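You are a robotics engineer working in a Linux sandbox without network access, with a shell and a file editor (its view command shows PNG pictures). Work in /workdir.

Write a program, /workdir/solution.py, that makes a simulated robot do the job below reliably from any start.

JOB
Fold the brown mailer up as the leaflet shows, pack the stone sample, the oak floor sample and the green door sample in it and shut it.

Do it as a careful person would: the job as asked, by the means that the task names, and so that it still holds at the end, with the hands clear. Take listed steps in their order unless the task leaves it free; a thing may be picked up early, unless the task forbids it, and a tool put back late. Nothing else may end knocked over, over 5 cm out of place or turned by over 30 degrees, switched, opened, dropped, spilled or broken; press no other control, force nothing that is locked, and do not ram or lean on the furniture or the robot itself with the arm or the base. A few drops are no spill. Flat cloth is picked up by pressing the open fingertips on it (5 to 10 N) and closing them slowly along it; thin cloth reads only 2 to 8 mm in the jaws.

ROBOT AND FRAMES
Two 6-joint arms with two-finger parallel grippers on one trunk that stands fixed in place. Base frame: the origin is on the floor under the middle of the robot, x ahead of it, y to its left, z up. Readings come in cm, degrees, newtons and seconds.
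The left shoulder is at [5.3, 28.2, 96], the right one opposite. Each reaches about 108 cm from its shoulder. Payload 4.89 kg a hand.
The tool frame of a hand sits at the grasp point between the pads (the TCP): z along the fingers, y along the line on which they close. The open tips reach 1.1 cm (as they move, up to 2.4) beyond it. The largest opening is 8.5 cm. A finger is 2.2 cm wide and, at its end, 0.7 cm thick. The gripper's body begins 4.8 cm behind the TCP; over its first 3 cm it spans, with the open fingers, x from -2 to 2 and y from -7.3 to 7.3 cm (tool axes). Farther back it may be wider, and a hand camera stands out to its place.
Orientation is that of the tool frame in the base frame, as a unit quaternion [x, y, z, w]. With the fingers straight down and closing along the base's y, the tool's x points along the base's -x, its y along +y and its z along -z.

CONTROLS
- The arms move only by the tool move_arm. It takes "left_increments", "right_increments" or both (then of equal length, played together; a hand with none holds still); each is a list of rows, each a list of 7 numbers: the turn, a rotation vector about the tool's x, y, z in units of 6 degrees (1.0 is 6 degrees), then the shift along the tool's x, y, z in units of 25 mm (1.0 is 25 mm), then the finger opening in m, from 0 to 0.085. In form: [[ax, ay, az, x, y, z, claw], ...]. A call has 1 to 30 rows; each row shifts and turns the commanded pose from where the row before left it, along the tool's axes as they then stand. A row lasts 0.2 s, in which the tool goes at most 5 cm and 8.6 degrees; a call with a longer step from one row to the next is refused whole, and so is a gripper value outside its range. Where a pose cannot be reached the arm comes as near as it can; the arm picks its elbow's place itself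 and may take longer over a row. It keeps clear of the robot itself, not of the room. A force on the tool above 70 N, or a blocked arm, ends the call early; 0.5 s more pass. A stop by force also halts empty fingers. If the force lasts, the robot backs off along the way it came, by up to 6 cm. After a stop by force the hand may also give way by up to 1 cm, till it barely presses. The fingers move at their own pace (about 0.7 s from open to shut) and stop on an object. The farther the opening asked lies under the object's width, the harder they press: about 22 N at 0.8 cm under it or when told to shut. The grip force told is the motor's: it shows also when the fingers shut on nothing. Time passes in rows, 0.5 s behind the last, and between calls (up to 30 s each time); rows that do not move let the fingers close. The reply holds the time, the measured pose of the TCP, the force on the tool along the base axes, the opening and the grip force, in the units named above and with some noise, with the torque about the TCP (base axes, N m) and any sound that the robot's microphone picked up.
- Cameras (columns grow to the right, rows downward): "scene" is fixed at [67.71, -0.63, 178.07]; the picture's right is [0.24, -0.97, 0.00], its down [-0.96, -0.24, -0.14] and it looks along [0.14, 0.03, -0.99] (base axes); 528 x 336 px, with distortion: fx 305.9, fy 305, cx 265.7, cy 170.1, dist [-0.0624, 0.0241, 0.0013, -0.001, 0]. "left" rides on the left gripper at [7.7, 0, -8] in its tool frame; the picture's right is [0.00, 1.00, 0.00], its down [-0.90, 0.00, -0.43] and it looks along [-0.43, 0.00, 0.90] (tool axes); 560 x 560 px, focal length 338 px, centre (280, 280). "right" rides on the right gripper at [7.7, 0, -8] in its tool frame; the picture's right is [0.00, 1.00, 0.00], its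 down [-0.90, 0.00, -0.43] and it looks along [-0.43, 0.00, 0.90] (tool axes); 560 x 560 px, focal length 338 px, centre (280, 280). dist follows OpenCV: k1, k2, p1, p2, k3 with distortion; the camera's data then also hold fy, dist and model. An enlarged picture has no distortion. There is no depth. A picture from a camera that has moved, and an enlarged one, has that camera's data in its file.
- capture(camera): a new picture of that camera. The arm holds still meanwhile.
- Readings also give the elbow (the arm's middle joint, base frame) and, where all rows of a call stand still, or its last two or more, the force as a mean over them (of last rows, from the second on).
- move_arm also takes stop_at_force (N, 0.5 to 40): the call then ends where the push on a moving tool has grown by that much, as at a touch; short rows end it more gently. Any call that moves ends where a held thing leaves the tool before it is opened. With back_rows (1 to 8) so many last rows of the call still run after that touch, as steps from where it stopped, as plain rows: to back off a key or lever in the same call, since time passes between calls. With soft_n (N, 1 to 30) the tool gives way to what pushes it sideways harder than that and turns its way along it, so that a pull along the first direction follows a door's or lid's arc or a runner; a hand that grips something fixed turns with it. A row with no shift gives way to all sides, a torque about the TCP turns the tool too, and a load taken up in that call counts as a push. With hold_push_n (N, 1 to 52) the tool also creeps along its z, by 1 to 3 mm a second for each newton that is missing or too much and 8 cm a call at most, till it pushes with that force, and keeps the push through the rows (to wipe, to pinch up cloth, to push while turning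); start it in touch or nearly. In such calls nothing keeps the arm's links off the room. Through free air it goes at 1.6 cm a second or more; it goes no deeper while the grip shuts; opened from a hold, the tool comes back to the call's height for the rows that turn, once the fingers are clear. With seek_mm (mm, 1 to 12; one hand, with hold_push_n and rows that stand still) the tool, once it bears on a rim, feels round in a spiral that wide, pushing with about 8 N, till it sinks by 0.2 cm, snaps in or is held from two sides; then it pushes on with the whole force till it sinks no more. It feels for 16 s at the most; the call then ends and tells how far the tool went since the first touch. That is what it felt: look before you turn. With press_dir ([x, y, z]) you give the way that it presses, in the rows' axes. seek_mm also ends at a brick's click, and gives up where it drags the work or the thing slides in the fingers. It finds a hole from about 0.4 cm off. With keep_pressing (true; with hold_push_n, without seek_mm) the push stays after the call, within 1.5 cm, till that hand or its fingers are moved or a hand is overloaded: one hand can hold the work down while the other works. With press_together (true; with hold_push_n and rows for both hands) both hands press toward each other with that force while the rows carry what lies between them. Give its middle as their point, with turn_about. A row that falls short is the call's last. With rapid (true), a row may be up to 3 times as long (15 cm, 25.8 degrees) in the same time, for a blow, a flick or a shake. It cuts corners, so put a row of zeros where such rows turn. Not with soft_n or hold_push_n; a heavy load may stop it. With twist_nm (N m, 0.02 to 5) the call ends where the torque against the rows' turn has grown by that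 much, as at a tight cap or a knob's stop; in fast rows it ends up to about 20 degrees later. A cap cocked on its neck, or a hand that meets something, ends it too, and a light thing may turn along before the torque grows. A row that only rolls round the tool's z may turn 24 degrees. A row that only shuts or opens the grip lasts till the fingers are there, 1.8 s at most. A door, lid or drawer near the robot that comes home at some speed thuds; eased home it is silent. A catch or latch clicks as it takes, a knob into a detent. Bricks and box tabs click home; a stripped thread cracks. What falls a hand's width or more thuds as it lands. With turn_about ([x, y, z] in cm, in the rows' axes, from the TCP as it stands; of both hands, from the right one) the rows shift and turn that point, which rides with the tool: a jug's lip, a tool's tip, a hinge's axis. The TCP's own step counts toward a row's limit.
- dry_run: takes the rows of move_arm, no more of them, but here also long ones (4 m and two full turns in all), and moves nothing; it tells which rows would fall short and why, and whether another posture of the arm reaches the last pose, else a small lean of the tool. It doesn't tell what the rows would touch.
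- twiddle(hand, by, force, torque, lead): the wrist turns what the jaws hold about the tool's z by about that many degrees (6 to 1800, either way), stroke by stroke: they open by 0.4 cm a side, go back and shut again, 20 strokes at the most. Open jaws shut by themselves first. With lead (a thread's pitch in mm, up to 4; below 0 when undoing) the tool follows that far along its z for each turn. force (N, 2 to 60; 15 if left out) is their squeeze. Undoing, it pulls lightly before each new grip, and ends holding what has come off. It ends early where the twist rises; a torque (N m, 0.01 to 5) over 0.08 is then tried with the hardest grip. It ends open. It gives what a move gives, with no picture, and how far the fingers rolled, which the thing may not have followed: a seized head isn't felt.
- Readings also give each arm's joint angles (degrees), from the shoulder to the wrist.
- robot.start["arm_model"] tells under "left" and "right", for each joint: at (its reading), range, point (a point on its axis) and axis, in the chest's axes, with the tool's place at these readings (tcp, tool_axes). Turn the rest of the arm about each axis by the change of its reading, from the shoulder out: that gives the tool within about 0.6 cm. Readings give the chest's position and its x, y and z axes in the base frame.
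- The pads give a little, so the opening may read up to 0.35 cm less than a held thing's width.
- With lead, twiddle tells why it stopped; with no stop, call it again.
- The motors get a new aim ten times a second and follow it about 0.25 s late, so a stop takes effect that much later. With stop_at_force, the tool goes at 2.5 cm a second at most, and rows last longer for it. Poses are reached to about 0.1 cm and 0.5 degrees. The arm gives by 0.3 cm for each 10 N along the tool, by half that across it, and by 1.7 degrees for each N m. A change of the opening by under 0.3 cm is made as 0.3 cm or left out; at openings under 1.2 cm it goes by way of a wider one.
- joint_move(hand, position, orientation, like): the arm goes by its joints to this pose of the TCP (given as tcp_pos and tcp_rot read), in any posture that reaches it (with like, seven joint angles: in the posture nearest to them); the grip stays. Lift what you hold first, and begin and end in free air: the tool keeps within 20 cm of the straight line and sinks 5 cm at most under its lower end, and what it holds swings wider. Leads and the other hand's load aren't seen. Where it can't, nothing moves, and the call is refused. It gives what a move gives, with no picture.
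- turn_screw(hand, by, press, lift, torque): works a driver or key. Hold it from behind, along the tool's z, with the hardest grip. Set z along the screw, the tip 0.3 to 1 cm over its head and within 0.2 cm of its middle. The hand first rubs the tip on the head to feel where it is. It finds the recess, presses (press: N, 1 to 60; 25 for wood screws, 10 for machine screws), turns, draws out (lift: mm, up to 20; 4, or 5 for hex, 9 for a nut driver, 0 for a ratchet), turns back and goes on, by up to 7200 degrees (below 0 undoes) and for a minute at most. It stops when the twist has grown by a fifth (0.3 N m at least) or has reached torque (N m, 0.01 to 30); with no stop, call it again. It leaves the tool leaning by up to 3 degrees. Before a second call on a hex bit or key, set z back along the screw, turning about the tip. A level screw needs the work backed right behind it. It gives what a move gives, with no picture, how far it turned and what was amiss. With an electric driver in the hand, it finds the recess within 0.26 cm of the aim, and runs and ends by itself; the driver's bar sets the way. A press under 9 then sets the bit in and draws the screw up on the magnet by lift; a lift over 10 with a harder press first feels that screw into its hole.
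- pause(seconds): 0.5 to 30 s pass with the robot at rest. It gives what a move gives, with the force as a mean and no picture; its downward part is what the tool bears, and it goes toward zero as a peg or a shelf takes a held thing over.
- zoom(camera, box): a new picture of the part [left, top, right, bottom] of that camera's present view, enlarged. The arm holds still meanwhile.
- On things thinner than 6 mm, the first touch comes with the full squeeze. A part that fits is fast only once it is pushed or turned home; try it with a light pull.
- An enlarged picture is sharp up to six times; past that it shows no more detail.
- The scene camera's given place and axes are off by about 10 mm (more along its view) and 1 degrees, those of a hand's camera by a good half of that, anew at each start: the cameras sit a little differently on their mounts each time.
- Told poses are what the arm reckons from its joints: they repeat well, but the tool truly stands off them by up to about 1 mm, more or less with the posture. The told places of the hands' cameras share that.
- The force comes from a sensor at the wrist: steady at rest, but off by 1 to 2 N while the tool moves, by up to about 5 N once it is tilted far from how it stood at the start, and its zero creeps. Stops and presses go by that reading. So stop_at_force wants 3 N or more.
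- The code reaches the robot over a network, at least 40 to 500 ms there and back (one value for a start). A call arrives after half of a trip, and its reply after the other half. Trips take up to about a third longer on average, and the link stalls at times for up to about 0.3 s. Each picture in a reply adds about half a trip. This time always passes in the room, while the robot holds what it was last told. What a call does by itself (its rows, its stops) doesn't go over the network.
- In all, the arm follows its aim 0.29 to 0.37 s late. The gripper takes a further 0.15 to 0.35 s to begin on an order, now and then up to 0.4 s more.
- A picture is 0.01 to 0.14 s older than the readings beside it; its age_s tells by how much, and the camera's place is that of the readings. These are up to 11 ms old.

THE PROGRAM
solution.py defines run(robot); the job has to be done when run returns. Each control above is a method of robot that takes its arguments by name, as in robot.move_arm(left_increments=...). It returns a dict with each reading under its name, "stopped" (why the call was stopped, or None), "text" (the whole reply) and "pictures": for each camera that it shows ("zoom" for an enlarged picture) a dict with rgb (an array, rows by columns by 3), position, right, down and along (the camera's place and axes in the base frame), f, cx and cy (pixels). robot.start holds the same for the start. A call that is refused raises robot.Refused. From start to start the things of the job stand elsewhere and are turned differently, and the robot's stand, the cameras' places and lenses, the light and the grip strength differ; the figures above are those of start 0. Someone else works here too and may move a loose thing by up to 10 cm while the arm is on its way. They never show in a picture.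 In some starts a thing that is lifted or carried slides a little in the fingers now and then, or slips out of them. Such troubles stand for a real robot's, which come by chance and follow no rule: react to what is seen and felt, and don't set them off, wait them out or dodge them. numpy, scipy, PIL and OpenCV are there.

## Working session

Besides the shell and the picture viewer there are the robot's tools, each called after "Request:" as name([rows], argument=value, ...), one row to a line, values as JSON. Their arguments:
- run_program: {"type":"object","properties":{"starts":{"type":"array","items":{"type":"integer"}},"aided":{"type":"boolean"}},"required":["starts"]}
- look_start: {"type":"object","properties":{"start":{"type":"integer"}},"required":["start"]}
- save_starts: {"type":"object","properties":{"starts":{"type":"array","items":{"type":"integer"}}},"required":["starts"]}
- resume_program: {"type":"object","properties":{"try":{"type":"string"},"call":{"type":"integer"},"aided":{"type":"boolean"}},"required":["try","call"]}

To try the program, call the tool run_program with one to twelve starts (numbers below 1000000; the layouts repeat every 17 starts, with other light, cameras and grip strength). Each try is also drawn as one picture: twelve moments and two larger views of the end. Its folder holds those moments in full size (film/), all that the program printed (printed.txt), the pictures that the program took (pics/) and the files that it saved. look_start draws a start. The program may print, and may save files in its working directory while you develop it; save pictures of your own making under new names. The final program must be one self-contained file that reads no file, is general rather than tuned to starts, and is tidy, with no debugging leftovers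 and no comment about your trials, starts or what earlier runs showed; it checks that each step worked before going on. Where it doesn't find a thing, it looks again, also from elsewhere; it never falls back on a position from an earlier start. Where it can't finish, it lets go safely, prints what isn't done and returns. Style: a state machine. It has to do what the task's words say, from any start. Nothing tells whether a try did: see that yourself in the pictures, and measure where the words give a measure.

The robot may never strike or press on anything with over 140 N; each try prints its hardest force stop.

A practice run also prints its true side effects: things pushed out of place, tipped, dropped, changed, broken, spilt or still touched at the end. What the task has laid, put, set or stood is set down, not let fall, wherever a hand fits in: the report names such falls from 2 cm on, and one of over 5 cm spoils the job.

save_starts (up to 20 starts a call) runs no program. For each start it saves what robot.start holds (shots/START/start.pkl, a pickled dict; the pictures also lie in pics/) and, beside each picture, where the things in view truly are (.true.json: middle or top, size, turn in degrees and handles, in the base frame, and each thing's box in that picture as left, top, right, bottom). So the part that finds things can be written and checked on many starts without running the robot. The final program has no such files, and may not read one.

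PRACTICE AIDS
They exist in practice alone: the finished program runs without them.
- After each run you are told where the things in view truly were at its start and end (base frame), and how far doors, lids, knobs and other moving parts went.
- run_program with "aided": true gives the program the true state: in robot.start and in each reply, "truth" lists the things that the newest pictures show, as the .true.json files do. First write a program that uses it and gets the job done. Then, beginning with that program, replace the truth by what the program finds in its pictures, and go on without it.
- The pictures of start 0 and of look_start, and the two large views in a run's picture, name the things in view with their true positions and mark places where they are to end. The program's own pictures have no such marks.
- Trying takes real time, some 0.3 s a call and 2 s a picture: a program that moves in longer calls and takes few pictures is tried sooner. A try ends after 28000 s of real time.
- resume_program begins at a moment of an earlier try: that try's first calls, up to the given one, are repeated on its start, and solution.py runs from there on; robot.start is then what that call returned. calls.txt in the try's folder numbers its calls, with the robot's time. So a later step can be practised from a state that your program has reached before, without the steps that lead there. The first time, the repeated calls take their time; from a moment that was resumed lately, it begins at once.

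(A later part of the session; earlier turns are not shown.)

```bash
cd /workdir; cut -c1-230 runs/039_start14/log.txt | awk 'NR<=400' | grep -v '^DRY' | head -220
```

```text
STATE survey
1.1 survey:849 l[62.4 36.3 33.6] F[ 0.  0. -1.] w0.36 r[ 57.3 -19.7  27.3] F[1. 0. 0.] w0.0 box[88.9  8.2]101   
5.2 survey:854 l[ 6.6 30.4 30. ] F[-0. -0. -0.] w0.0 r[-12.1  14.1  29.9] F[ 1. -0.  0.] w0.0 box[ 0.3 -0.2]-0   
9.1 survey:854 l[12.8  9.1 30. ] F[ 0.  0. -0.] w0.0 r[ 1.8 31.4 30.1] F[-0. -0.  1.] w0.0 box[ 0.3 -0.2]-0   
11.8 rest:812 l[29.1 28.3 36. ] F[ 1. -2. -2.] w0.0 r[-31.5  40.3  36. ] F[2. 0. 1.] w0.0 box[ 0.3 -0.2]-0   
CAL [88.67  8.07 74.14] 101.51727640492129 1369 ([88.9, 8.2, 74.1], 101.0) edge [56.91  0.   74.14] 0.06156281234999028
STATE clear_table
SAMPLES scene gre [77.5 42. ] err [-0.26 -0.31] 1 oak [ 72.8 -37. ] err [-0.1   0.08] 1 sto [66.9 38.1] err [-0.15 -0.25] 1
STATE align
13.8 rest:812 l[29.2 28.6 36. ] F[ 1. -2. -2.] w0.0 r[-31.4  41.   36. ] F[2. 0. 1.] w0.0 box[ 0.1 -0.3]-1   
LOOK align [88.7  8.1 74.1] 101.5 err [-0.2  -0.12] 0.5 n 645
18.0 slide:999 l[10.5  8.3 18.1] F[ 0. -0. -0.] w0.0 r[-8.7 12.4 18.2] F[ 0. -0.  0.] w0.0 box[ 0.1 -0.2]-1   
20.3 slide:1000 l[10.6  8.5  3. ] F[ 0. -0.  0.] w0.0 r[-8.7 12.3  2.9] F[-0. -1.  1.] w0.0 box[ 0.1 -0.2]-1   
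22.7 slide:1001 l[10.5  8.5  0.6] F[-0. -0.  0.] w0.0 r[-8.7 12.4  0.7] F[-0. -1.  0.] w0.0 box[ 0.1 -0.2]-1   
24.0 slide:1002 l[10.5  8.4  0.2] F[ 3.  4. 19.] w0.0 r[-8.7 12.4  0.2] F[-1.  4. 18.] w0.0 box[ 0.1 -0.2]-1   
28.2 slide:1003 l[ 1.6 25.9  0.2] F[ 6. -5. 17.] w0.0 r[-17.5  29.8   0.2] F[ 3. -7. 17.] w0.0 box[-7.3 15.1]2   
30.3 slide:1004 l[ 1.5 26.2 11.3] F[ 0. -0. -0.] w0.0 r[-17.7  30.2  11.2] F[0. 0. 0.] w0.0 box[-7.4 15.3]2   
33.0 rest:812 l[37.9 11.7 36.1] F[-0. -2. -2.] w0.0 r[-22.7  24.1  36. ] F[2. 0. 1.] w0.0 box[ 1.3 -1.7]2   
LOOK align [75.1 -2.3 74.1] 104.1 err [-0.14 -0.11] 0.1 n 468
37.4 slide:999 l[ 8.  -1.6 17.7] F[ 0. -0.  0.] w0.0 r[-7.9 13.8 17.8] F[-0. -0.  0.] w0.0 box[ 0.1 -0.2]-0   
38.9 slide:1000 l[ 7.9 -1.6  3. ] F[-0. -0.  0.] w0.0 r[-7.9 13.6  3.1] F[ 0. -0.  0.] w0.0 box[ 0.1 -0.2]-0   
40.5 slide:1001 l[ 7.9 -1.7  0.7] F[ 0. -0.  0.] w0.0 r[-7.9 13.6  0.6] F[-0. -0.  0.] w0.0 box[ 0.1 -0.2]-0   
41.8 slide:1002 l[ 7.9 -1.7  0.2] F[ 4.  4. 18.] w0.0 r[-7.9 13.6  0.2] F[-1.  4. 19.] w0.0 box[ 0.1 -0.2]-0   
44.9 slide:1003 l[ 9.7 10.3  0.2] F[ 3. -7. 19.] w0.0 r[-11.6   4.8   0.2] F[-2.  6. 16.] w0.0 box[3.9 3.4]49   
46.1 slide:1004 l[ 9.6 10.6 11.3] F[-0. -0. -1.] w0.0 r[-11.6   4.7  11.5] F[-1. -0. -0.] w0.0 box[3.9 3.5]49   
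49.5 rest:812 l[ 28.2 -19.6  36.1] F[-1. -1. -2.] w0.0 r[-0.7 35.1 36. ] F[ 1. -1.  1.] w0.0 box[ 0.2 -0.2]1   
LOOK align [70.6  0.5 74.1] 153.6 err [-0.15 -0.12] 0.6 n 412
53.2 slide:999 l[ 1.8 -4.8 17.9] F[ 1. -0.  0.] w0.0 r[-1.6 16.9 18. ] F[-0. -0.  0.] w0.0 box[-0.1 -0.2]-1   
54.7 slide:1000 l[ 1.6 -4.9  3. ] F[-0.  0.  0.] w0.0 r[-1.7 16.8  2.9] F[-1. -0.  0.] w0.0 box[-0.1 -0.2]-1   
56.3 slide:1001 l[ 1.7 -4.9  0.7] F[-0.  0.  1.] w0.0 r[-1.7 16.9  0.7] F[-0. -0.  0.] w0.0 box[-0.1 -0.2]-1   
57.6 slide:1002 l[ 1.7 -4.9  0.2] F[ 4. -0. 18.] w0.0 r[-1.7 16.9  0.2] F[ 3.  4. 20.] w0.0 box[-0.1 -0.2]-1   
59.7 slide:1003 l[ 7.3 -2.1  0.2] F[-6. -6. 17.] w0.0 r[-7.6 14.1  0.2] F[ 6.  6. 18.] w0.0 box[1.8 0.2]19   
61.0 slide:1004 l[ 7.6 -2.  11.3] F[-1. -0. -0.] w0.0 r[-7.7 14.1 11.5] F[-0.  0.  0.] w0.0 box[1.8 0.2]19   
64.0 rest:812 l[ 12.  -30.2  35.9] F[-2. -1. -2.] w0.0 r[13.7 31.6 36. ] F[ 1. -2.  0.] w0.0 box[-1.1 -0.1]-9   
LOOK align [68.8  1.  74.1] 172.8 err [-0.02 -0.09] -0.2 n 408
67.7 slide:999 l[ 0.4 -4.9 18. ] F[ 0. -0.  0.] w0.0 r[-0.3 17.1 17.9] F[-1. -0.  0.] w0.0 box[-0.  -0.1]0   
69.2 slide:1000 l[ 0.3 -4.9  3. ] F[-0. -0. -0.] w0.0 r[-0.3 17.   3. ] F[-0. -0.  0.] w0.0 box[-0.  -0.1]0   
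70.8 slide:1001 l[ 0.3 -5.   0.8] F[-0. -0.  0.] w0.0 r[-0.3 17.   0.7] F[-0. -0.  0.] w0.0 box[-0.  -0.1]0   
72.1 slide:1002 l[ 0.3 -5.   0.2] F[ 5. -2. 19.] w0.0 r[-0.3 17.   0.2] F[ 4.  2. 19.] w0.0 box[-0.  -0.1]0   
75.2 slide:1003 l[ 8.1 -4.   0.2] F[-8. -2. 19.] w0.0 r[ 3.4 17.5  0.2] F[-8.  0. 18.] w0.0 box[5.3 0.5]6   
76.5 slide:1004 l[ 8.5 -3.9 11.3] F[-1. -1. -0.] w0.0 r[ 3.7 17.6 11.3] F[-0. -0.  0.] w0.0 box[5.5 0.6]6   
79.2 rest:812 l[  6.4 -30.1  36. ] F[-2. -1. -2.] w0.0 r[ 8.1 31.6 36.1] F[ 1. -2.  1.] w0.0 box[-1.4 -0.1]-3   
LOOK align [63.3  1.1 74.1] 179.4 err [-0.01 -0.04] 0.4 n 375
82.6 slide:999 l[-0.2 -5.  18. ] F[-0. -0. -0.] w0.0 r[ 0.2 17.  17.9] F[0. 0. 0.] w0.0 box[-0. -0.]-0   
84.1 slide:1000 l[-0.1 -5.   3.1] F[-0. -0. -0.] w0.0 r[ 0.3 17.   3. ] F[-0.  0.  1.] w0.0 box[-0. -0.]-0   
85.7 slide:1001 l[-0.2 -5.   0.6] F[-0. -0.  0.] w0.0 r[ 0.1 17.   0.7] F[-0. -0.  1.] w0.0 box[-0. -0.]-0   
87.0 slide:1002 l[-0.2 -5.   0.2] F[ 4. -3. 20.] w0.0 r[ 0.1 17.   0.2] F[ 4.  1. 20.] w0.0 box[-0. -0.]-0   
88.8 slide:1003 l[ 1.1 -5.   0.2] F[-9. -0. 16.] w0.0 r[ 0.5 17.   0.2] F[-5. -1. 17.] w0.0 box[ 0.6 -0. ]1   
90.1 slide:1004 l[ 1.3 -5.  11.2] F[-0. -0. -1.] w0.0 r[ 0.7 17.1 11.4] F[-0. -0.  0.] w0.0 box[ 0.8 -0. ]2   
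92.8 rest:812 l[  6.3 -30.1  36. ] F[-2. -1. -3.] w0.0 r[ 7.9 31.8 36. ] F[ 1. -2.  1.] w0.0 box[-0.6 -0.1]-1   
LOOK align [62.5  1.  74.1] -179.5 err [-0.   -0.08] -0.5 n 366
STATE back_wall
96.5 back_wall:1012 l[ 1.2 -4.6  2.8] F[-2. -1. -2.] w0.0 r[15.  24.5  4.9] F[ 1. -2.  1.] w0.0 box[-0.  -0.1]0   
98.0 back_wall:1013 l[ 0.9 -4.5  0.8] F[-0. -2.  4.] w0.0 box[-0.  -0.1]0   
99.3 back_wall:1014 l[ 0.9 -4.5  0.8] F[ 6. -2. 33.] w0.0 box[-0.  -0.1]0   
101.2 back_wall:1015 r[12.  19.9 -1.7] F[ 3. -1.  2.] w0.0 box[-0.  -0.1]0 Rliwi=4  
105.6 back_wall:1016 r[10.8 -3.2 10.7] F[ 2. -2.  2.] w0.0 box[-0.1 -0.1]0 bawa=129 li=7 Rliwi=5  
107.7 back_wall:1017 l[ 0.9 -4.5  0.8] F[ 5. -2. 35.] w0.0 r[10.8 -3.2 10.7] F[ 2. -2.  2.] w0.0 box[-0.1 -0.1]0 bawa=129 li=7 Rliwi=5  
110.0 back_wall:1018 r[11.4 17.   8. ] F[ 2. -3.  2.] w0.0 box[-0.1 -0.1]0 bawa=65  
111.9 back_wall:1019 r[7.4 9.5 2.7] F[ 2. -3.  2.] w0.0 box[-0.1 -0.1]0 bawa=65  
114.6 back_wall:1020 r[1.9 3.2 4.2] F[ 1. -0.  2.] w0.0 box[-0.1 -0.1]0 bawa=129  
116.0 back_wall:1022 r[0.8 2.2 4.5] F[ 1. -1.  1.] w0.0 box[-0.1 -0.1]0 bawa=133  
117.1 back_wall:1022 r[0.8 1.4 4.4] F[0. 9. 4.] w0.0 box[-0.1 -0.1]0 bawa=139 Lbaea=-7 li=-6 Rbaea=-7  
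118.2 back_wall:1022 r[0.8 1.  4. ] F[ 2. 16. 12.] w0.0 box[-0.1 -0.1]0 bawa=145 Lbaea=-22 li=-15 Rbaea=-22 tufl=-3  
119.1 back_wall:1022 r[0.8 0.8 3.5] F[-2. 17. 18.] w0.0 box[-0.1 -0.1]-1 bawa=150 Lbaea=-38 li=-23 Rbaea=-38  
119.9 back_wall:1022 r[0.8 0.4 2.7] F[-5. 13. 15.] w0.0 box[-0.1 -0.1]-1 bawa=159 Lbaea=-70 li=-36 Rbaea=-70  
120.8 back_wall:1022 r[0.8 0.4 2.5] F[-4. 14. 22.] w0.0 box[-0.1 -0.2]-1 bawa=161 Lbaea=-77 li=-38 Rbaea=-77  
125.4 back_wall:1025 l[ 0.8 -4.6  0.8] F[ 3. -6. 34.] w0.0 r[0.8 0.3 2.5] F[-4. 13. 22.] w0.0 box[-0.1 -0.2]-1 bawa=161 Lbaea=-79 li=-39 Rbaea=-79  
129.7 back_wall:1026 r[6.4 8.5 3.4] F[ 2. -4.  2.] w0.0 box[-0.1 -0.2]-1 bawa=93 Lbaea=-79 li=-17 Rbaea=-43  
133.2 back_wall:1028 r[ 4.9 25.9 26. ] F[ 0. -2.  1.] w0.0 box[-0.1 -0.2]-1 bawa=93 Lbaea=-43 li=-17 Rbaea=-43  
134.4 back_wall:1029 l[ 0.9 -4.4  8.3] F[-2. -1. -2.] w0.0 box[-0.1 -0.2]-1 bawa=93 Lbaea=-43 li=-17 Rbaea=-43  
136.1 back_wall:1030 l[  2. -16.  24.] F[-2. -1. -2.] w0.0 box[-0.1 -0.2]-1 bawa=93 Lbaea=-43 li=-17 Rbaea=-43  
138.4 rest:812 l[  7.3 -29.9  36.1] F[-2. -0. -2.] w0.0 r[ 8.  31.8 36.1] F[ 1. -2.  1.] w0.0 box[-0.1 -0.2]-1 bawa=93 Lbaea=-43 li=-17 Rbaea=-43  
LOOK back_wall [62.5  1.1 74.1] -179.7 err [-0.05 -0.15] 0.3 n 320 bawa=95/93 li=-20/-17 Rbaea=-40/-43 Lbaea=-45/-43 tufl=-2/-1 Rliwi=0/1 Lliwi=-1/0
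STATE front_wall
144.2 front_wall:1047 l[  9.9 -14.    0.9] F[-4. -0. -3.] w4.01 box[-0.1 -0.1]-0 bawa=93 Lbaea=-43 li=-17 Rbaea=-43  
147.1 front_wall:1049 l[ 7.8 -9.1 -0.1] F[-5. -1. -3.] w4.01 box[-0.1 -0.1]-0 bawa=93 Lbaea=-43 li=-17 Rbaea=-43  
148.6 front_wall:1050 l[ 7.7 -8.9  0.9] F[-5.  0. -3.] w0.31 box[-0.1 -0.1]-0 bawa=90 frwa=10 Lbaea=-43 li=-17 Rbaea=-43  
149.8 front_wall:1051 l[ 7.7 -8.9  0.9] F[-5. -0. -3.] w0.29 r[ 7.9 31.9 36.1] F[ 1. -2.  1.] w0.0 box[-0.1 -0.2]-0 bawa=90 frwa=10 Lbaea=-43 li=-17 Rbaea=-43  
153.7 front_wall:1053 l[ 7.7 -6.1  3.2] F[-0. -1.  0.] w0.29 box[-0.2 -0. ]-0 bawa=85 frwa=88 Lbaea=-43 li=-17 Rbaea=-43  
157.9 front_wall:1054 l[1.8 5.9 3.1] F[1. 0. 2.] w0.29 box[-4.5 -1.9]90 bawa=84 frwa=88 Lbaea=-43 li=-17 Rbaea=-43  
160.6 front_wall:1057 l[ 7.9 -5.1  3. ] F[ 1. -0.  3.] w0.29 box[0.1 0.1]-0 bawa=84 frwa=108 Lbaea=-43 li=-17 Rbaea=-43  
164.7 front_wall:1059 l[ 11.3 -11.5  10.2] F[2. 1. 0.] w4.01 box[ 0.  -0.2]-0 bawa=84 frwa=57 Lbaea=-43 li=-17 Rbaea=-43  
STATE ears
169.2 rest:812 l[-27.9 -12.2  36.1] F[-1.  2. -2.] w0.0 r[ 33.9 -12.2  36.1] F[-2. -1.  1.] w0.0 box[ 0.  -0.2]-0 bawa=84 frwa=57 Lbaea=-43 li=-17 Rbaea=-43  
LOOK ears [66.7  2.9 74.1] -89.6 err [-0.07 -0.14] 0.4 n 602 bawa=85/84 li=-18/-17 Rbaea=-45/-43 Lbaea=-45/-43 tufl=-1/-1 Rliwi=1/1 Lliwi=-1/0 frwa=58/57 Rfrea=0/0 Lfrea=-1/0
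172.8 take_front_wall:1071 l[ -6.1 -10.2   6.5] F[ 1.  0. -1.] w5.04 box[-0.1  0.1]-0 bawa=84 frwa=57 Lbaea=-43 li=-17 Rbaea=-43  
175.2 take_front_wall:1072 l[-6.  -7.8  2.8] F[ 1.  1. -0.] w5.04 box[-0.1  0.1]-0 bawa=84 frwa=57 Lbaea=-43 li=-17 Rbaea=-43  
177.1 take_front_wall:1073 l[-6.  -7.7  2.5] F[ 1.  1. -0.] w0.29 box[-0.1  0.1]-0 bawa=84 frwa=58 Lbaea=-43 li=-17 Rbaea=-43  
179.0 take_front_wall:1075 l[-6.  -6.2  3. ] F[-1.  0.  0.] w0.29 box[-0. -0.]-0 bawa=84 frwa=90 Lbaea=-43 li=-17 Rbaea=-43  
182.1 ears:1090 r[13.5 12.3  7.3] F[-3. -0.  0.] w0.0 box[-0.   0.1]-0 bawa=84 frwa=90 Lbaea=-43 li=-17 Rbaea=-43  
185.2 ears:1091 r[ 9.5 11.7  3. ] F[-3. -0.  1.] w0.0 box[-0.   0.1]-0 bawa=84 frwa=90 Lbaea=-43 li=-17 Rbaea=-43  
189.9 ears:1092 r[5.  4.6 1.8] F[-0. -1.  1.] w0.0 box[-0.   0.1]1 bawa=83 frwa=90 Lbaea=-43 li=-17 Rbaea=171  
192.5 ears:1093 l[-6.  -6.1  3.1] F[0. 1. 0.] w0.29 r[4.9 4.6 1.9] F[-1. -1.  1.] w0.0 box[-0.   0.1]1 bawa=83 frwa=90 Lbaea=-43 li=-17 Rbaea=171  
195.2 ears:1094 r[16.1 -0.  10.5] F[-1. -0.  1.] w0.0 box[-0.   0.1]-0 bawa=83 frwa=90 Lbaea=-43 li=-17 Rbaea=96  
198.1 ears:1090 r[14.7 -9.7  8.5] F[-1.  0.  0.] w0.0 box[-0.   0.1]-0 bawa=83 frwa=90 Lbaea=-42 li=-17 Rbaea=96  
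201.1 ears:1091 r[13.8 -9.6  2.6] F[-1.  0.  0.] w0.0 box[-0.   0.1]-0 bawa=83 frwa=90 Lbaea=-42 li=-17 Rbaea=96  
205.0 ears:1092 r[ 5.7 -4.5  2.6] F[2. 3. 0.] w0.0 box[-0.  -0.1]-0 bawa=83 frwa=90 Lbaea=-42 li=-17 Rbaea=96 Rfrea=172  
207.6 ears:1093 l[-6.  -6.2  3.1] F[-1. -2.  0.] w0.31 r[ 5.7 -4.5  2.6] F[1. 2. 0.] w0.0 box[ 0.1 -0.1]-0 bawa=83 frwa=90 Lbaea=-42 li=-17 Rbaea=96 Rfrea=172  
209.7 ears:1094 r[13.1 -2.  12.3] F[-1.  0.  0.] w0.0 box[-0.   0.1]-0 bawa=83 frwa=90 Lbaea=-42 li=-17 Rbaea=96 Rfrea=97  
212.3 rest:812 r[ 33.6 -12.2  36. ] F[-2. -1.  0.] w0.0 box[-0.   0.1]-0 bawa=83 frwa=90 Lbaea=-42 li=-17 Rbaea=96 Rfrea=97  
215.6 leave_front_wall:1080 l[ -6.  -12.4  13.6] F[ 1.  1. -1.] w3.48 box[-0.   0.1]-0 bawa=83 frwa=58 Lbaea=-42 li=-17 Rbaea=96 Rfrea=97  
STATE ears
217.7 rest:812 l[-28.  -11.8  36.1] F[-1.  2. -2.] w0.0 r[ 33.7 -12.2  36. ] F[-2. -1.  1.] w0.0 box[-0.   0.1]-0 bawa=83 frwa=58 Lbaea=-42 li=-17 Rbaea=96 Rfrea=97  
LOOK ears [66.7  2.8 74.1] -89.7 err [-0.08 -0.13] 0.3 n 602 bawa=83/83 li=-17/-17 Rbaea=98/96 Lbaea=-44/-42 tufl=-1/-1 Rliwi=1/1 Lliwi=-0/0 frwa=58/58 Rfrea=100/97 Lfrea=-1/0
221.5 take_front_wall:1071 r[  6.  -10.2   6.6] F[-0. -1.  1.] w5.04 box[-0.1  0.1]-0 bawa=83 frwa=58 Lbaea=-42 li=-17 Rbaea=96 Rfrea=97  
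223.9 take_front_wall:1072 r[ 6.1 -7.8  2.9] F[-0. -1.  1.] w5.04 box[-0.1  0.1]-0 bawa=83 frwa=58 Lbaea=-42 li=-17 Rbaea=96 Rfrea=97  
225.8 take_front_wall:1073 r[ 6.1 -7.6  2.6] F[ 0. -0.  1.] w0.29 box[-0.1  0.1]-0 bawa=83 frwa=58 Lbaea=-42 li=-17 Rbaea=96 Rfrea=97  
227.7 take_front_wall:1075 r[ 6.  -6.1  3. ] F[-0.  0.  2.] w0.29 box[-0.1 -0. ]-0 bawa=83 frwa=90 Lbaea=-42 li=-17 Rbaea=96 Rfrea=97  
230.6 ears:1090 l[-13.5  12.5   7.3] F[-1.  3. -2.] w0.0 box[-0.2  0.1]-0 bawa=83 frwa=90 Lbaea=-42 li=-17 Rbaea=96 Rfrea=97  
233.6 ears:1091 l[-9.4 11.7  3. ] F[-2.  3. -2.] w0.0 box[-0.2  0.1]-0 bawa=85 frwa=90 Lbaea=-42 li=-18 Rbaea=96 Rfrea=97  
238.3 ears:1092 l[-4.9  4.6  2. ] F[-0.  0. -1.] w0.0 box[-0.1  0.1]-0 bawa=80 frwa=89 Lbaea=171 li=-18 Rbaea=96 Rfrea=97  
240.9 ears:1093 l[-5.   4.7  2. ] F[-0.  0. -1.] w0.0 r[ 6.  -6.1  3.1] F[1. 1. 1.] w0.29 box[-0.1  0.1]-0 bawa=78 frwa=90 Lbaea=170 li=-18 Rbaea=96 Rfrea=97  
243.6 ears:1094 l[-16.    0.   10.5] F[-1.  2. -3.] w0.0 box[-0.2  0.1]-0 bawa=78 frwa=90 Lbaea=96 li=-18 Rbaea=96 Rfrea=97  
246.4 ears:1090 l[-14.7  -9.6   8.5] F[-0.  1. -1.] w0.0 box[-0.2 -0. ]-0 bawa=79 frwa=90 Lbaea=96 li=-18 Rbaea=96 Rfrea=97  
249.5 ears:1091 l[-13.6  -9.6   2.6] F[-1.  1. -1.] w0.0 box[-0.2  0.1]-0 bawa=79 frwa=90 Lbaea=96 li=-18 Rbaea=96 Rfrea=97  
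253.4 ears:1092 l[-5.8 -4.5  2.5] F[-2.  4. -2.] w0.0 box[-0.2 -0.1]1 bawa=80 frwa=90 Lbaea=96 Lfrea=172 li=-18 Rbaea=96 Rfrea=97  
256.0 ears:1093 l[-5.8 -4.5  2.5] F[-2.  4. -2.] w0.0 r[ 6.  -6.2  3.1] F[ 2. -2.  1.] w0.31 box[-0.2 -0.1]1 bawa=80 frwa=90 Lbaea=96 Lfrea=172 li=-18 Rbaea=96 Rfrea=97  
258.1 ears:1094 l[-13.2  -2.   12.3] F[-0.  1. -1.] w0.0 box[-0.2 -0. ]-0 bawa=80 frwa=90 Lbaea=96 Lfrea=97 li=-18 Rbaea=96 Rfrea=97  
260.5 rest:812 l[-28.2 -11.7  36. ] F[-1.  2. -3.] w0.0 box[-0.2 -0. ]-0 bawa=80 frwa=90 Lbaea=96 Lfrea=97 li=-18 Rbaea=96 Rfrea=97  
264.0 leave_front_wall:1080 r[  6.  -12.4  13.7] F[ 0. -1.  0.] w3.48 box[-0.2  0.1]-0 bawa=80 frwa=58 Lbaea=96 Lfrea=97 li=-18 Rbaea=96 Rfrea=97  
STATE side_wall
266.3 rest:812 l[-28.3 -11.7  36. ] F[-1.  2. -2.] w0.0 r[ 33.6 -12.   36. ] F[-2. -1.  0.] w0.0 box[-0.2  0.1]-0 bawa=80 frwa=58 Lbaea=96 Lfrea=97 li=-18 Rbaea=96 Rfrea=97  
LOOK side_wall [66.7  2.8 74.1] -89.6 err [-0.13 -0.15] 0.4 n 625 bawa=80/80 li=-18/-18 Rbaea=99/96 Lbaea=99/96 tufl=-1/-1 Rliwi=1/1 Lliwi=-0/0 frwa=59/58 Rfrea=103/97 Lfrea=99/97
269.9 take_front_wall:1071 l[ -5.8 -10.1   6.9] F[ 0.  1. -1.] w4.99 box[-0.2  0.1]-0 bawa=80 frwa=58 Lbaea=96 Lfrea=97 li=-18 Rbaea=96 Rfrea=97  
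272.5 take_front_wall:1072 l[-6.  -7.7  2.8] F[ 0.  1. -1.] w4.99 box[-0.2  0.1]-0 bawa=80 frwa=58 Lbaea=96 Lfrea=97 li=-18 Rbaea=96 Rfrea=97  
274.2 take_front_wall:1073 l[-6.  -7.5  2.6] F[ 1.  1. -1.] w0.29 box[-0.2  0.2]-0 bawa=80 frwa=58 Lbaea=96 Lfrea=97 li=-18 Rbaea=96 Rfrea=97  
276.1 take_front_wall:1075 l[-6.1 -6.2  3. ] F[1. 0. 2.] w0.29 box[-0.2 -0.1]-0 bawa=80 frwa=90 Lbaea=96 Lfrea=97 li=-18 Rbaea=96 Rfrea=97  
280.1 side_wall:1113 l[-6.6 -6.1  3.7] F[-1.  2.  1.] w0.29 r[26.5  0.   3. ] F[-3.  0.  1.] w0.0 box[-0.3  0. ]-0 bawa=80 frwa=90 Lbaea=96 Lfrea=97 Louwa=12 li=-18 Rbaea=96 Rfrea=97  
281.4 side_wall:1114 r[20.6 -0.1  3.7] F[-2. -1.  1.] w0.0 box[-0.3  0. ]-0 bawa=80 frwa=90 Lbaea=96 Lfrea=97 Louwa=12 li=-18 Rbaea=96 Rfrea=97 Rouwa=3  
284.1 side_wall:1115 l[-6.  -6.1  3. ] F[-0.  2.  2.] w0.29 r[16.2  0.   9.4] F[-0. -0.  0.] w0.0 box[-0.2  0.1]1 bawa=80 frwa=89 Lbaea=96 Lfrea=97 li=-18 Rbaea=96 Rfrea=97 Rinwa=7 Rouwa=56 Rwato=8  
286.4 side_wall:1117 r[13.1 -0.  11.2] F[1. 1. 0.] w4.99 box[-0.2  0.1]1 bawa=80 frwa=90 Lbaea=96 Lfrea=97 li=-18 Rbaea=96 Rfrea=97 Rinwa=6 Rouwa=87 Rwato=7  
289.5 side_wall:1118 r[8.4 0.  7.2] F[-1.  1.  3.] w4.99 box[-0.2  0.1]1 bawa=80 frwa=90 Lbaea=96 Lfrea=97 li=-18 Rbaea=96 Rfrea=97 Rinwa=13 Rouwa=90 Rwato=70  
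291.1 side_wall:1119 r[8.3 0.  3.2] F[-1.  1.  2.] w4.99 box[-0.2  0.1]1 bawa=81 frwa=90 Lbaea=96 Lfrea=97 li=-18 Rbaea=93 Rfrea=97 Rinwa=72 Rouwa=90 Rwato=66  
292.4 side_wall:1121 r[8.5 0.  2.5] F[-2. -0.  1.] w3.55 box[-0.2  0.1]1 bawa=81 frwa=90 Lbaea=96 Lfrea=97 li=-18 Rbaea=89 Rfrea=93 Rinwa=86 Rouwa=88 Rwato=65  
294.3 side_wall:1121 r[9.1 0.  2.6] F[-4. -0.  0.] w2.09 box[0. 0.]-0 bawa=81 frwa=89 Lbaea=96 Lfrea=97 li=-18 Rbaea=89 Rfrea=91 Rinwa=102 Rouwa=89 Rwato=63  
295.5 side_wall:1121 r[9.5 0.  2.5] F[-1. -0.  1.] w0.91 box[0. 0.]-0 bawa=82 frwa=89 Lbaea=96 Lfrea=97 li=-18 Rbaea=90 Rfrea=90 Rinwa=115 Rouwa=90 Rwato=64  
298.2 side_wall:1124 r[9.5 0.  9.5] F[0. 0. 0.] w4.01 box[-0.1  0.1]-0 bawa=82 frwa=89 Lbaea=96 Lfrea=97 li=-18 Rbaea=88 Rfrea=90 Rinwa=60 Rouwa=50 Rwato=35  
299.7 side_wall:1125 r[9.5 0.  9.3] F[0. 1. 0.] w0.0 box[-0.1  0.1]-0 bawa=82 frwa=89 Lbaea=96 Lfrea=97 li=-18 Rbaea=88 Rfrea=90 Rinwa=60 Rouwa=50 Rwato=35  
301.0 side_wall:1126 r[9.5 0.  7.3] F[-0.  1.  1.] w0.0 box[-0.1  0.1]-0 bawa=82 frwa=89 Lbaea=96 Lfrea=97 li=-18 Rbaea=88 Rfrea=90 Rinwa=72 Rouwa=49 Rwato=40  
303.1 side_wall:1127 r[ 9.3 -0.   6.6] F[-1. -7. 27.] w0.0 box[-0.2  0.1]1 bawa=83 frwa=89 Lbaea=96 Lfrea=97 li=-18 Rbaea=90 Rfrea=90 Rinwa=77 Rouwa=48 Rwato=43  
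304.1 side_wall:1128 r[ 9.4  0.  11.3] F[0. 0. 0.] w0.0 box[-0.2  0. ]1 bawa=83 frwa=90 Lbaea=96 Lfrea=97 li=-18 Rbaea=89 Rfrea=90 Rinwa=60 Rouwa=48 Rwato=35  
305.6 side_wall:1129 r[20. -4. 18.] F[ 0. -0.  0.] w0.0 box[-0.1  0. ]-0 bawa=83 frwa=90 Lbaea=96 Lfrea=97 li=-18 Rbaea=89 Rfrea=90 Rinwa=60 Rouwa=48 Rwato=35  
308.3 rest:812 r[ 33.7 -11.9  36.1] F[-2. -1.  1.] w0.0 box[-0.1  0. ]-0 bawa=83 frwa=90 Lbaea=96 Lfrea=97 li=-18 Rbaea=89 Rfrea=90 Rinwa=60 Rouwa=48 Rwato=35  
310.9 leave_front_wall:1080 l[-6.  -6.2 15. ] F[-0.  1. -1.] w3.48 box[-0.   1.4]-3 bawa=84 frwa=58 Lbaea=96 Lfrea=97 li=-18 Rbaea=89 Rfrea=90 Rinwa=60 Rouwa=48 Rwato=35  
STATE side_wall
313.9 rest:812 l[-28.2 -11.5  36. ] F[-1.  2. -2.] w0.0 r[ 33.8 -12.   35.9] F[-2. -0.  1.] w0.0 box[-0.   1.4]-3 bawa=84 frwa=58 Lbaea=96 Lfrea=97 li=-18 Rbaea=89 Rfrea=90 Rinwa=60 Rouwa=48 Rwato=35  
LOOK side_wall [68.1  2.8 74.1] -92.4 err [-0.04 -0.1 ] 0.6 n 367 li=-22/-18 Lbaea=100/96 tufl=-1/-1 Rliwi=-0/1 Lliwi=-2/0 Lfrea=99/97
317.6 take_front_wall:1071 r[ 5.9 -6.1  7.9] F[0. 1. 0.] w4.97 box[-0.1  0. ]-1 bawa=84 frwa=58 Lbaea=96 Lfrea=97 li=-18 Rbaea=89 Rfrea=90 Rinwa=60 Rouwa=48 Rwato=35  
320.2 take_front_wall:1072 r[ 6.  -6.2  3.2] F[0. 1. 1.] w4.97 box[-0.1  0. ]-1 bawa=84 frwa=44 Lbaea=96 Lfrea=97 li=-18 Rbaea=89 Rfrea=90 Rinwa=60 Rouwa=48 Rwato=35  
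321.8 take_front_wall:1073 r[ 6.  -6.2  2.9] F[-0.  0.  0.] w0.0 box[-0.1  0. ]-1 bawa=84 frwa=45 Lbaea=96 Lfrea=97 li=-18 Rbaea=89 Rfrea=90 Rinwa=60 Rouwa=48 Rwato=35  
TROUBLE the right hand does not hold the card
```

```bash
cd /workdir; grep '^DRY' runs/039_start0/log.txt | cut -c1-700; cut -c1-210 runs/039_start0/log.txt | grep -v '^DRY' | tail -32
```

```text
DRY [ 86.14 -29.46  88.07] {'stopped': None, 'text': 'every row is in reach', 'every row is in reach': ''}
DRY [76.31 27.55 88.07] {'stopped': None, 'text': 'every row is in reach', 'every row is in reach': ''}
183.5 back_wall:1018 r[11.3 17.   7.9] F[-1.  1.  2.] w0.0 box[-0.  -0.1]-0 bawa=68  
185.7 back_wall:1019 r[7.4 9.7 2.7] F[-3.  0.  3.] w0.0 box[-0.  -0.1]-0 bawa=68  
188.6 back_wall:1020 r[1.8 3.4 4. ] F[-1.  3.  2.] w0.0 box[-0.  -0.1]-0 bawa=128  
190.3 back_wall:1022 r[0.8 2.4 4.4] F[-2.  1.  3.] w0.0 box[-0.  -0.1]-0 bawa=132  
191.6 back_wall:1022 r[0.7 1.7 4.2] F[-2. 11.  6.] w0.0 box[-0.  -0.1]-0 bawa=139 Lbaea=-7 li=-6 Rbaea=-7  
193.1 back_wall:1022 r[0.7 1.2 3.7] F[-2. 16. 12.] w0.0 box[-0.  -0.1]-0 bawa=145 Lbaea=-22 li=-15 Rbaea=-22 tufl=-3  
194.2 back_wall:1022 r[0.7 1.  3.3] F[-2. 18. 18.] w0.0 box[-0.  -0.1]-0 bawa=150 Lbaea=-37 li=-22 Rbaea=-37  
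195.3 back_wall:1022 r[0.7 0.6 2.6] F[-4. 14. 18.] w0.0 box[-0.  -0.1]-0 bawa=159 Lbaea=-69 li=-35 Rbaea=-69  
196.5 back_wall:1022 r[0.7 0.6 2.4] F[-5. 14. 24.] w0.0 box[-0.  -0.2]-0 bawa=161 Lbaea=-76 li=-38 Rbaea=-76  
201.3 back_wall:1025 l[ 0.8 -4.6  0.9] F[ 3. -5. 34.] w0.0 r[0.7 0.5 2.4] F[-4. 13. 24.] w0.0 box[-0.  -0.2]-0 bawa=161 Lbaea=-78 li=-38 Rbaea=-78  
205.8 back_wall:1026 r[6.3 8.6 3.3] F[-1.  0.  2.] w0.0 box[-0.  -0.2]-0 bawa=93 Lbaea=-78 li=-18 Rbaea=-43  
208.8 back_wall:1028 r[ 4.9 26.  26. ] F[-1. -1.  2.] w0.0 box[-0.  -0.2]-0 bawa=93 Lbaea=-43 li=-18 Rbaea=-43  
210.3 back_wall:1029 l[ 1.  -4.4  8.4] F[-1. -1. -1.] w0.0 box[-0.  -0.2]-0 bawa=93 Lbaea=-43 li=-18 Rbaea=-43  
212.4 back_wall:1030 l[  2. -16.  24.] F[-1. -1. -0.] w0.0 box[-0.  -0.2]-0 bawa=93 Lbaea=-43 li=-18 Rbaea=-43  
214.3 rest:812 l[  6.7 -30.   36. ] F[-1. -1.  0.] w0.0 r[ 8.1 31.7 36. ] F[-1.  0.  1.] w0.0 box[-0.  -0.2]-0 bawa=93 Lbaea=-43 li=-18 Rbaea=-43  
LOOK back_wall [67.5  1.1 74.1] -179.2 err [ 0.07 -0.15] -0.2 n 312 bawa=96/93 li=-20/-18 Rbaea=-40/-43 Lbaea=-45/-43 tufl=-3/-1 Rliwi=0/1 Lliwi=-1/0
STATE front_wall
221.4 front_wall:1047 l[ 10.2 -14.1   0.9] F[-2. -0. -0.] w4.0 box[ 0.1 -0.1]0 bawa=93 Lbaea=-43 li=-18 Rbaea=-43  
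224.7 front_wall:1049 l[ 8.  -9.  -0.1] F[-2. -1. -1.] w4.0 box[ 0.1 -0.1]0 bawa=93 Lbaea=-43 li=-18 Rbaea=-43  
226.4 front_wall:1050 l[ 7.8 -8.9  0.9] F[-2.  0.  0.] w0.28 box[ 0.1 -0.2]0 bawa=91 frwa=10 Lbaea=-43 li=-18 Rbaea=-43  
227.8 front_wall:1051 l[ 7.8 -8.9  0.9] F[-2.  0.  1.] w0.28 r[ 7.9 31.8 36.1] F[-1. -0.  1.] w0.0 box[ 0.1 -0.2]0 bawa=91 frwa=10 Lbaea=-43 li=-18 Rbaea=-43  
231.9 front_wall:1053 l[ 7.9 -6.1  3.1] F[0. 1. 2.] w0.28 box[0.1 0.1]0 bawa=86 frwa=88 Lbaea=-43 li=-17 Rbaea=-43  
236.4 front_wall:1054 l[5.  5.9 3. ] F[2. 1. 1.] w0.28 box[-1.4 -1.7]89 bawa=85 frwa=89 Lbaea=-43 li=-17 Rbaea=-43  
239.4 front_wall:1057 l[ 7.9 -5.1  3.1] F[ 1. -1.  0.] w0.28 box[0.1 0.1]0 bawa=85 frwa=108 Lbaea=-43 li=-17 Rbaea=-43  
243.7 front_wall:1059 l[ 11.3 -11.5  10.2] F[ 2. -1. -0.] w4.0 box[ 0.1 -0. ]0 bawa=85 frwa=58 Lbaea=-43 li=-17 Rbaea=-43  
STATE ears
249.3 rest:812 l[-28.   -8.7  35.9] F[-0.  1. -0.] w0.0 r[33.9 -8.9 36. ] F[-0.  1.  2.] w0.0 box[ 0.1 -0. ]0 bawa=85 frwa=58 Lbaea=-43 li=-17 Rbaea=-43  
LOOK ears [68.9  2.7 74.1] -90.0 err [ 0.08 -0.16] -0.0 n 465 bawa=85/85 li=-18/-17 Rbaea=-45/-43 Lbaea=-47/-43 tufl=-1/-1 Rliwi=1/1 Lliwi=-1/0 frwa=84/58 Rfrea=2/0 Lfrea=3/0
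254.0 take_front_wall:1071 l[-6.  -6.8  7.8] F[ 1. -0. -0.] w4.96 box[-0.2 -0.1]0 bawa=85 frwa=58 Lbaea=-43 li=-17 Rbaea=-43  
256.9 take_front_wall:1072 l[-6.  -6.4  3.3] F[1. 0. 1.] w4.96 box[0.  0.4]-1 bawa=84 frwa=36 Lbaea=-43 li=-17 Rbaea=-43  
258.8 take_front_wall:1073 l[-6.  -6.4  3.1] F[ 1. -0. -0.] w0.0 box[0.  0.4]-1 bawa=84 frwa=45 Lbaea=-43 li=-17 Rbaea=-43  
TROUBLE the left hand does not hold the card
```

```bash
cd /workdir; cat dev/s3.py | tail -60; ls runs | tr '\n' ' '; grep -n -i "side\|roll\|pinch" runs/030*/printed.txt | head -5; tail -32 runs/030*/printed.txt | cut -c1-220
```

```text
HX=6.
def take_front(A,B,s,rest=62):
    """the hand of side -s takes the front wall"""
    h=SIDE[s]; P=lambda th,w=0,**k:pinch_front(B,-s*HX,th,w,**k)
    A.go(**{h:[P(rest,5,r=14),P(rest,5)]})
    A.go(**{h:[P(rest)]}); A.go(**{h:[P(90,lift=.05)]},a=6); print('grip',A.last[h+'_gripper_width'])
def ear_pose(B,s,f,ph,gap=0,wall=None,r=4.2):
    """finger on the outer face of the ear at side s, end f (+1 back), folded by ph"""
    wall=wall or (85 if f>0 else 90); z=2.3 if f>0 else 2.6
    u=np.array([s*cd(ph),-f*sd(ph),0]); nn=np.array([s*sd(ph),f*cd(ph),0])
    c=np.array([s*9.5,f*(6.15+z*cd(wall)),z])+r*u+(.15+gap)*nn
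    if f<0: return touching(B,c,nn,10,azim(s,1,0),np.array([0,-1.,0]))
    return touching(B,c,nn,np.interp(ph,[-40,0,60,170],[44,38,30,24]),azim(s,1,np.interp(ph,[-60,0,60,120,170],[12,5,-15,-45,-70])))
def ear_way(B,s,f):
    a0=-50 if f>0 else 0; p=ear_pose(B,s,f,a0,2.2)
    out=[ear_pose(B,s,f,a) for a in (140,110)]+[ear_pose(B,s,f,90,1)]
    return [shifted(p,-8*p[1][:,2]),p],[ear_pose(B,s,f,a) for a in range(a0,176,25)],out+[shifted(out[-1],-10*out[-1][1][:,2])]
def ear(A,B,s,f):
    h=SIDE[-s]; way,fold,out=ear_way(B,s,f)
    A.go(**{h:way}); A.go(**{h:fold},v=1.5); A.note(A.robot.pause(seconds=2)); rep(A,B,'ear'); A.go(**{h:out},v=3); rep(A,B,'out')
def jaw(B,s,x,z,L,w,y=0):
    """hand with its jaws along the box's x whose inner finger has the back of its tip at x, z"""
    d=w/2+.75
    return B.tool([s*(x+d*cd(L)),y,z-d*sd(L)],lean(L,azim(s,1,0)),[0,-1,0],w)
def flap_pose(B,s,th,w=0): return jaw(B,s,9.82+11*cd(th)+.15*sd(th),.15+11*sd(th)-.15*cd(th),np.interp(th,[30,80],[40,0]),w)
def roll_pose(B,s,ps): return jaw(B,s,9.82-.67*sd(ps/2)-4.2*sd(ps)+.15*cd(ps),6.46+.67*cd(ps/2)+4.2*cd(ps)+.15*sd(ps),0,5)
def rolled(B,s,deg):
    p=pinch_front(B,-s*HX,90,lift=.05); Q=rot(B.R[:,1],-s*deg); c=B.o+B.R@[-s*9.82,0,0]
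    return (c+Q@(p[0]-c),Q@p[1],0)
def side(A,B,s):
    h,o=SIDE[-s],SIDE[s]; out=jaw(B,s,26,3.5,40,0)
    A.go(**{h:[up(out,12),out],o:[rolled(B,s,0),rolled(B,s,12)]}); rep(A,B,'tilt')
    A.go(**{h:[flap_pose(B,s,22)]},v=2); rep(A,B,'under')
    A.go(**{h:[flap_pose(B,s,t) for t in (35,50,60)],o:[rolled(B,s,t) for t in (6,0,0)]},v=2)
    A.go(**{h:[flap_pose(B,s,60,5)]*2+[flap_pose(B,s,t,5) for t in (70,80,90)]},v=2); rep(A,B,'up')
    for ps in ((15,30,45),(60,75,90)):
        A.go(**{h:[roll_pose(B,s,t) for t in ps]},v=1); rep(A,B,ps[-1])
    A.go(**{h:[jaw(B,s,5,3.2,0,5)]},v=1); rep(A,B,'down')
    for w,x in ((3.5,8.5),(2,9.2),(0,9.48)):
        r=A.go(**{h:[B.tool([s*x,0,2.6],DN,[0,-1,0],w)]*3},v=1); rep(A,B,w); print(A.last[h+'_gripper_width'],A.last[h+'_finger_force'],extra(r))
    A.go(**{h:[B.tool([s*9.48,0,2.6],DN,[0,-1,0],4)]*4}); rep(A,B,'open')
    A.go(**{h:[B.tool([s*9.48,0,12],DN,[0,-1,0],4)]}); A.angles(h)
def extra(r): return {k:v for k,v in r.items() if v and not any(t in k for t in ('left_','right_','chest','truth','text','pictures','clock'))}
def park(n): return Box([0,0],0).tool([58,n*30,25],DN,[-1,0,0],0)
def leave_front(A,B,s):
    h=SIDE[s]; P=lambda th,w=0,**k:pinch_front(B,-s*HX,th,w,**k)
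    A.go(**{h:[P(90,3)]*4+[P(90,3,r=12)]})
002_start0 003_start9 004_start0 005_start0 006_start0 007_start0 008_start1 009_start1 010_start1 011_start1 012_start1 013_start1 014_start1 015_start14 016_start14 017_start14 018_start14 019_start14 020_start14 021_start14 022_start14 023_start14 024_start14 025_start14 026_start14 027_start14 028_start14 029_start14 030_start14 031_start14 032_start14 033_start14 034_start14 035_start14 036_start14 037_start14 039_start0 039_start14     frwa=58 Lbaea=-44 li=-18 [([67.0, 4.0, 74.1], -90.0)]
    bawa=85 frwa=58 li=-18 Rbaea=-44 [([67.0, 4.0, 74.1], -90.0)]
grip 0.29
ear r[4.98 4.57 1.91] F[ 0.2 -1.6  1. ] bawa=83 frwa=89 Lbaea=-44 li=-18 Rbaea=172 [ 0.1 -0. ]
out r[16.02 -0.07 10.58] F[-1.7 -0.5  0.9] bawa=83 frwa=89 Lbaea=-44 li=-18 Rbaea=97 [ 0.2 -0. ]
ear r[ 5.82 -4.48  2.47] F[0.  2.  0.3] bawa=83 frwa=89 Lbaea=-43 li=-18 Rbaea=97 Rfrea=172 [ 0.2 -0.1]
out r[13.14 -2.01 12.31] F[-0.9  0.3  0.1] bawa=83 frwa=89 Lbaea=-43 li=-18 Rbaea=97 Rfrea=97 [ 0.2 -0. ]
tilt r[26.5   0.15  3.  ] F[-2.4 -0.9  0.9] bawa=85 frwa=90 Lbaea=-43 Lwato=6 li=-18 Rbaea=97 Rfrea=97 [-0.4  0.1]
under r[20.73 -0.01  3.67] F[-1.9 -0.7  0.7] bawa=85 frwa=90 Lbaea=-43 Lwato=6 li=-18 Rbaea=97 Rfrea=97 Rouwa=6 Rwato=3 [-0.4  0.1]
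up r[13.19 -0.03 10.84] F[0.4 0.2 0.3] bawa=85 frwa=90 Lbaea=-43 li=-18 Rbaea=96 Rfrea=97 Rinwa=6 Rouwa=88 Rwato=7 [-0.1  0.1]
45 r[9.99 0.04 9.87] F[1.9 0.1 1.2] bawa=85 frwa=90 Lbaea=-43 li=-18 Rbaea=96 Rfrea=97 Rinwa=14 Rouwa=91 Rwato=29 [-0.1  0.1]
90 r[ 8.38 -0.01  6.87] F[-0.2 -0.1  2.6] bawa=85 frwa=90 Lbaea=-43 li=-18 Rbaea=96 Rfrea=97 Rinwa=12 Rouwa=90 Rwato=73 [-0.1  0.1]
down r[ 8.25 -0.08  2.85] F[-0.7  0.5  2.6] bawa=86 frwa=90 Lbaea=-43 li=-18 Rbaea=94 Rfrea=97 Rinwa=40 Rouwa=90 Rwato=95 [-0.1  0.1]
3.5 r[8.48 0.02 2.49] F[-1.5 -0.8  1.3] bawa=86 frwa=90 Lbaea=-43 li=-18 Rbaea=90 Rfrea=91 Rinwa=50 Rouwa=89 Rwato=98 [0.  0.1]
3.53 1.2 []
2 r[ 9.05 -0.02  2.6 ] F[-4.1 -1.2  0.2] bawa=86 frwa=90 Lbaea=-43 li=-18 Rbaea=90 Rfrea=90 Rinwa=65 Rouwa=89 Rwato=96 [ 0.1 -0. ]
2.23 6.9 []
0 r[9.53 0.01 2.84] F[ 0.5 -0.7  4.1] bawa=86 frwa=90 Lbaea=-43 li=-18 Rbaea=90 Rfrea=90 Rinwa=109 Rouwa=90 Rwato=71 [0.  0.1]
0.91 25.2 []
open r[9.54 0.01 2.42] F[-0.1  0.7  0.7] bawa=86 frwa=90 Lbaea=-43 li=-18 Rbaea=90 Rfrea=90 Rinwa=102 Rouwa=90 Rwato=77 [0.  0.1]
    frwa=90 li=-18 Rbaea=90 Rfrea=90 Rinwa=101 Rouwa=90 Rwato=78 [([67.0, 4.0, 74.3], -90.0)]
```

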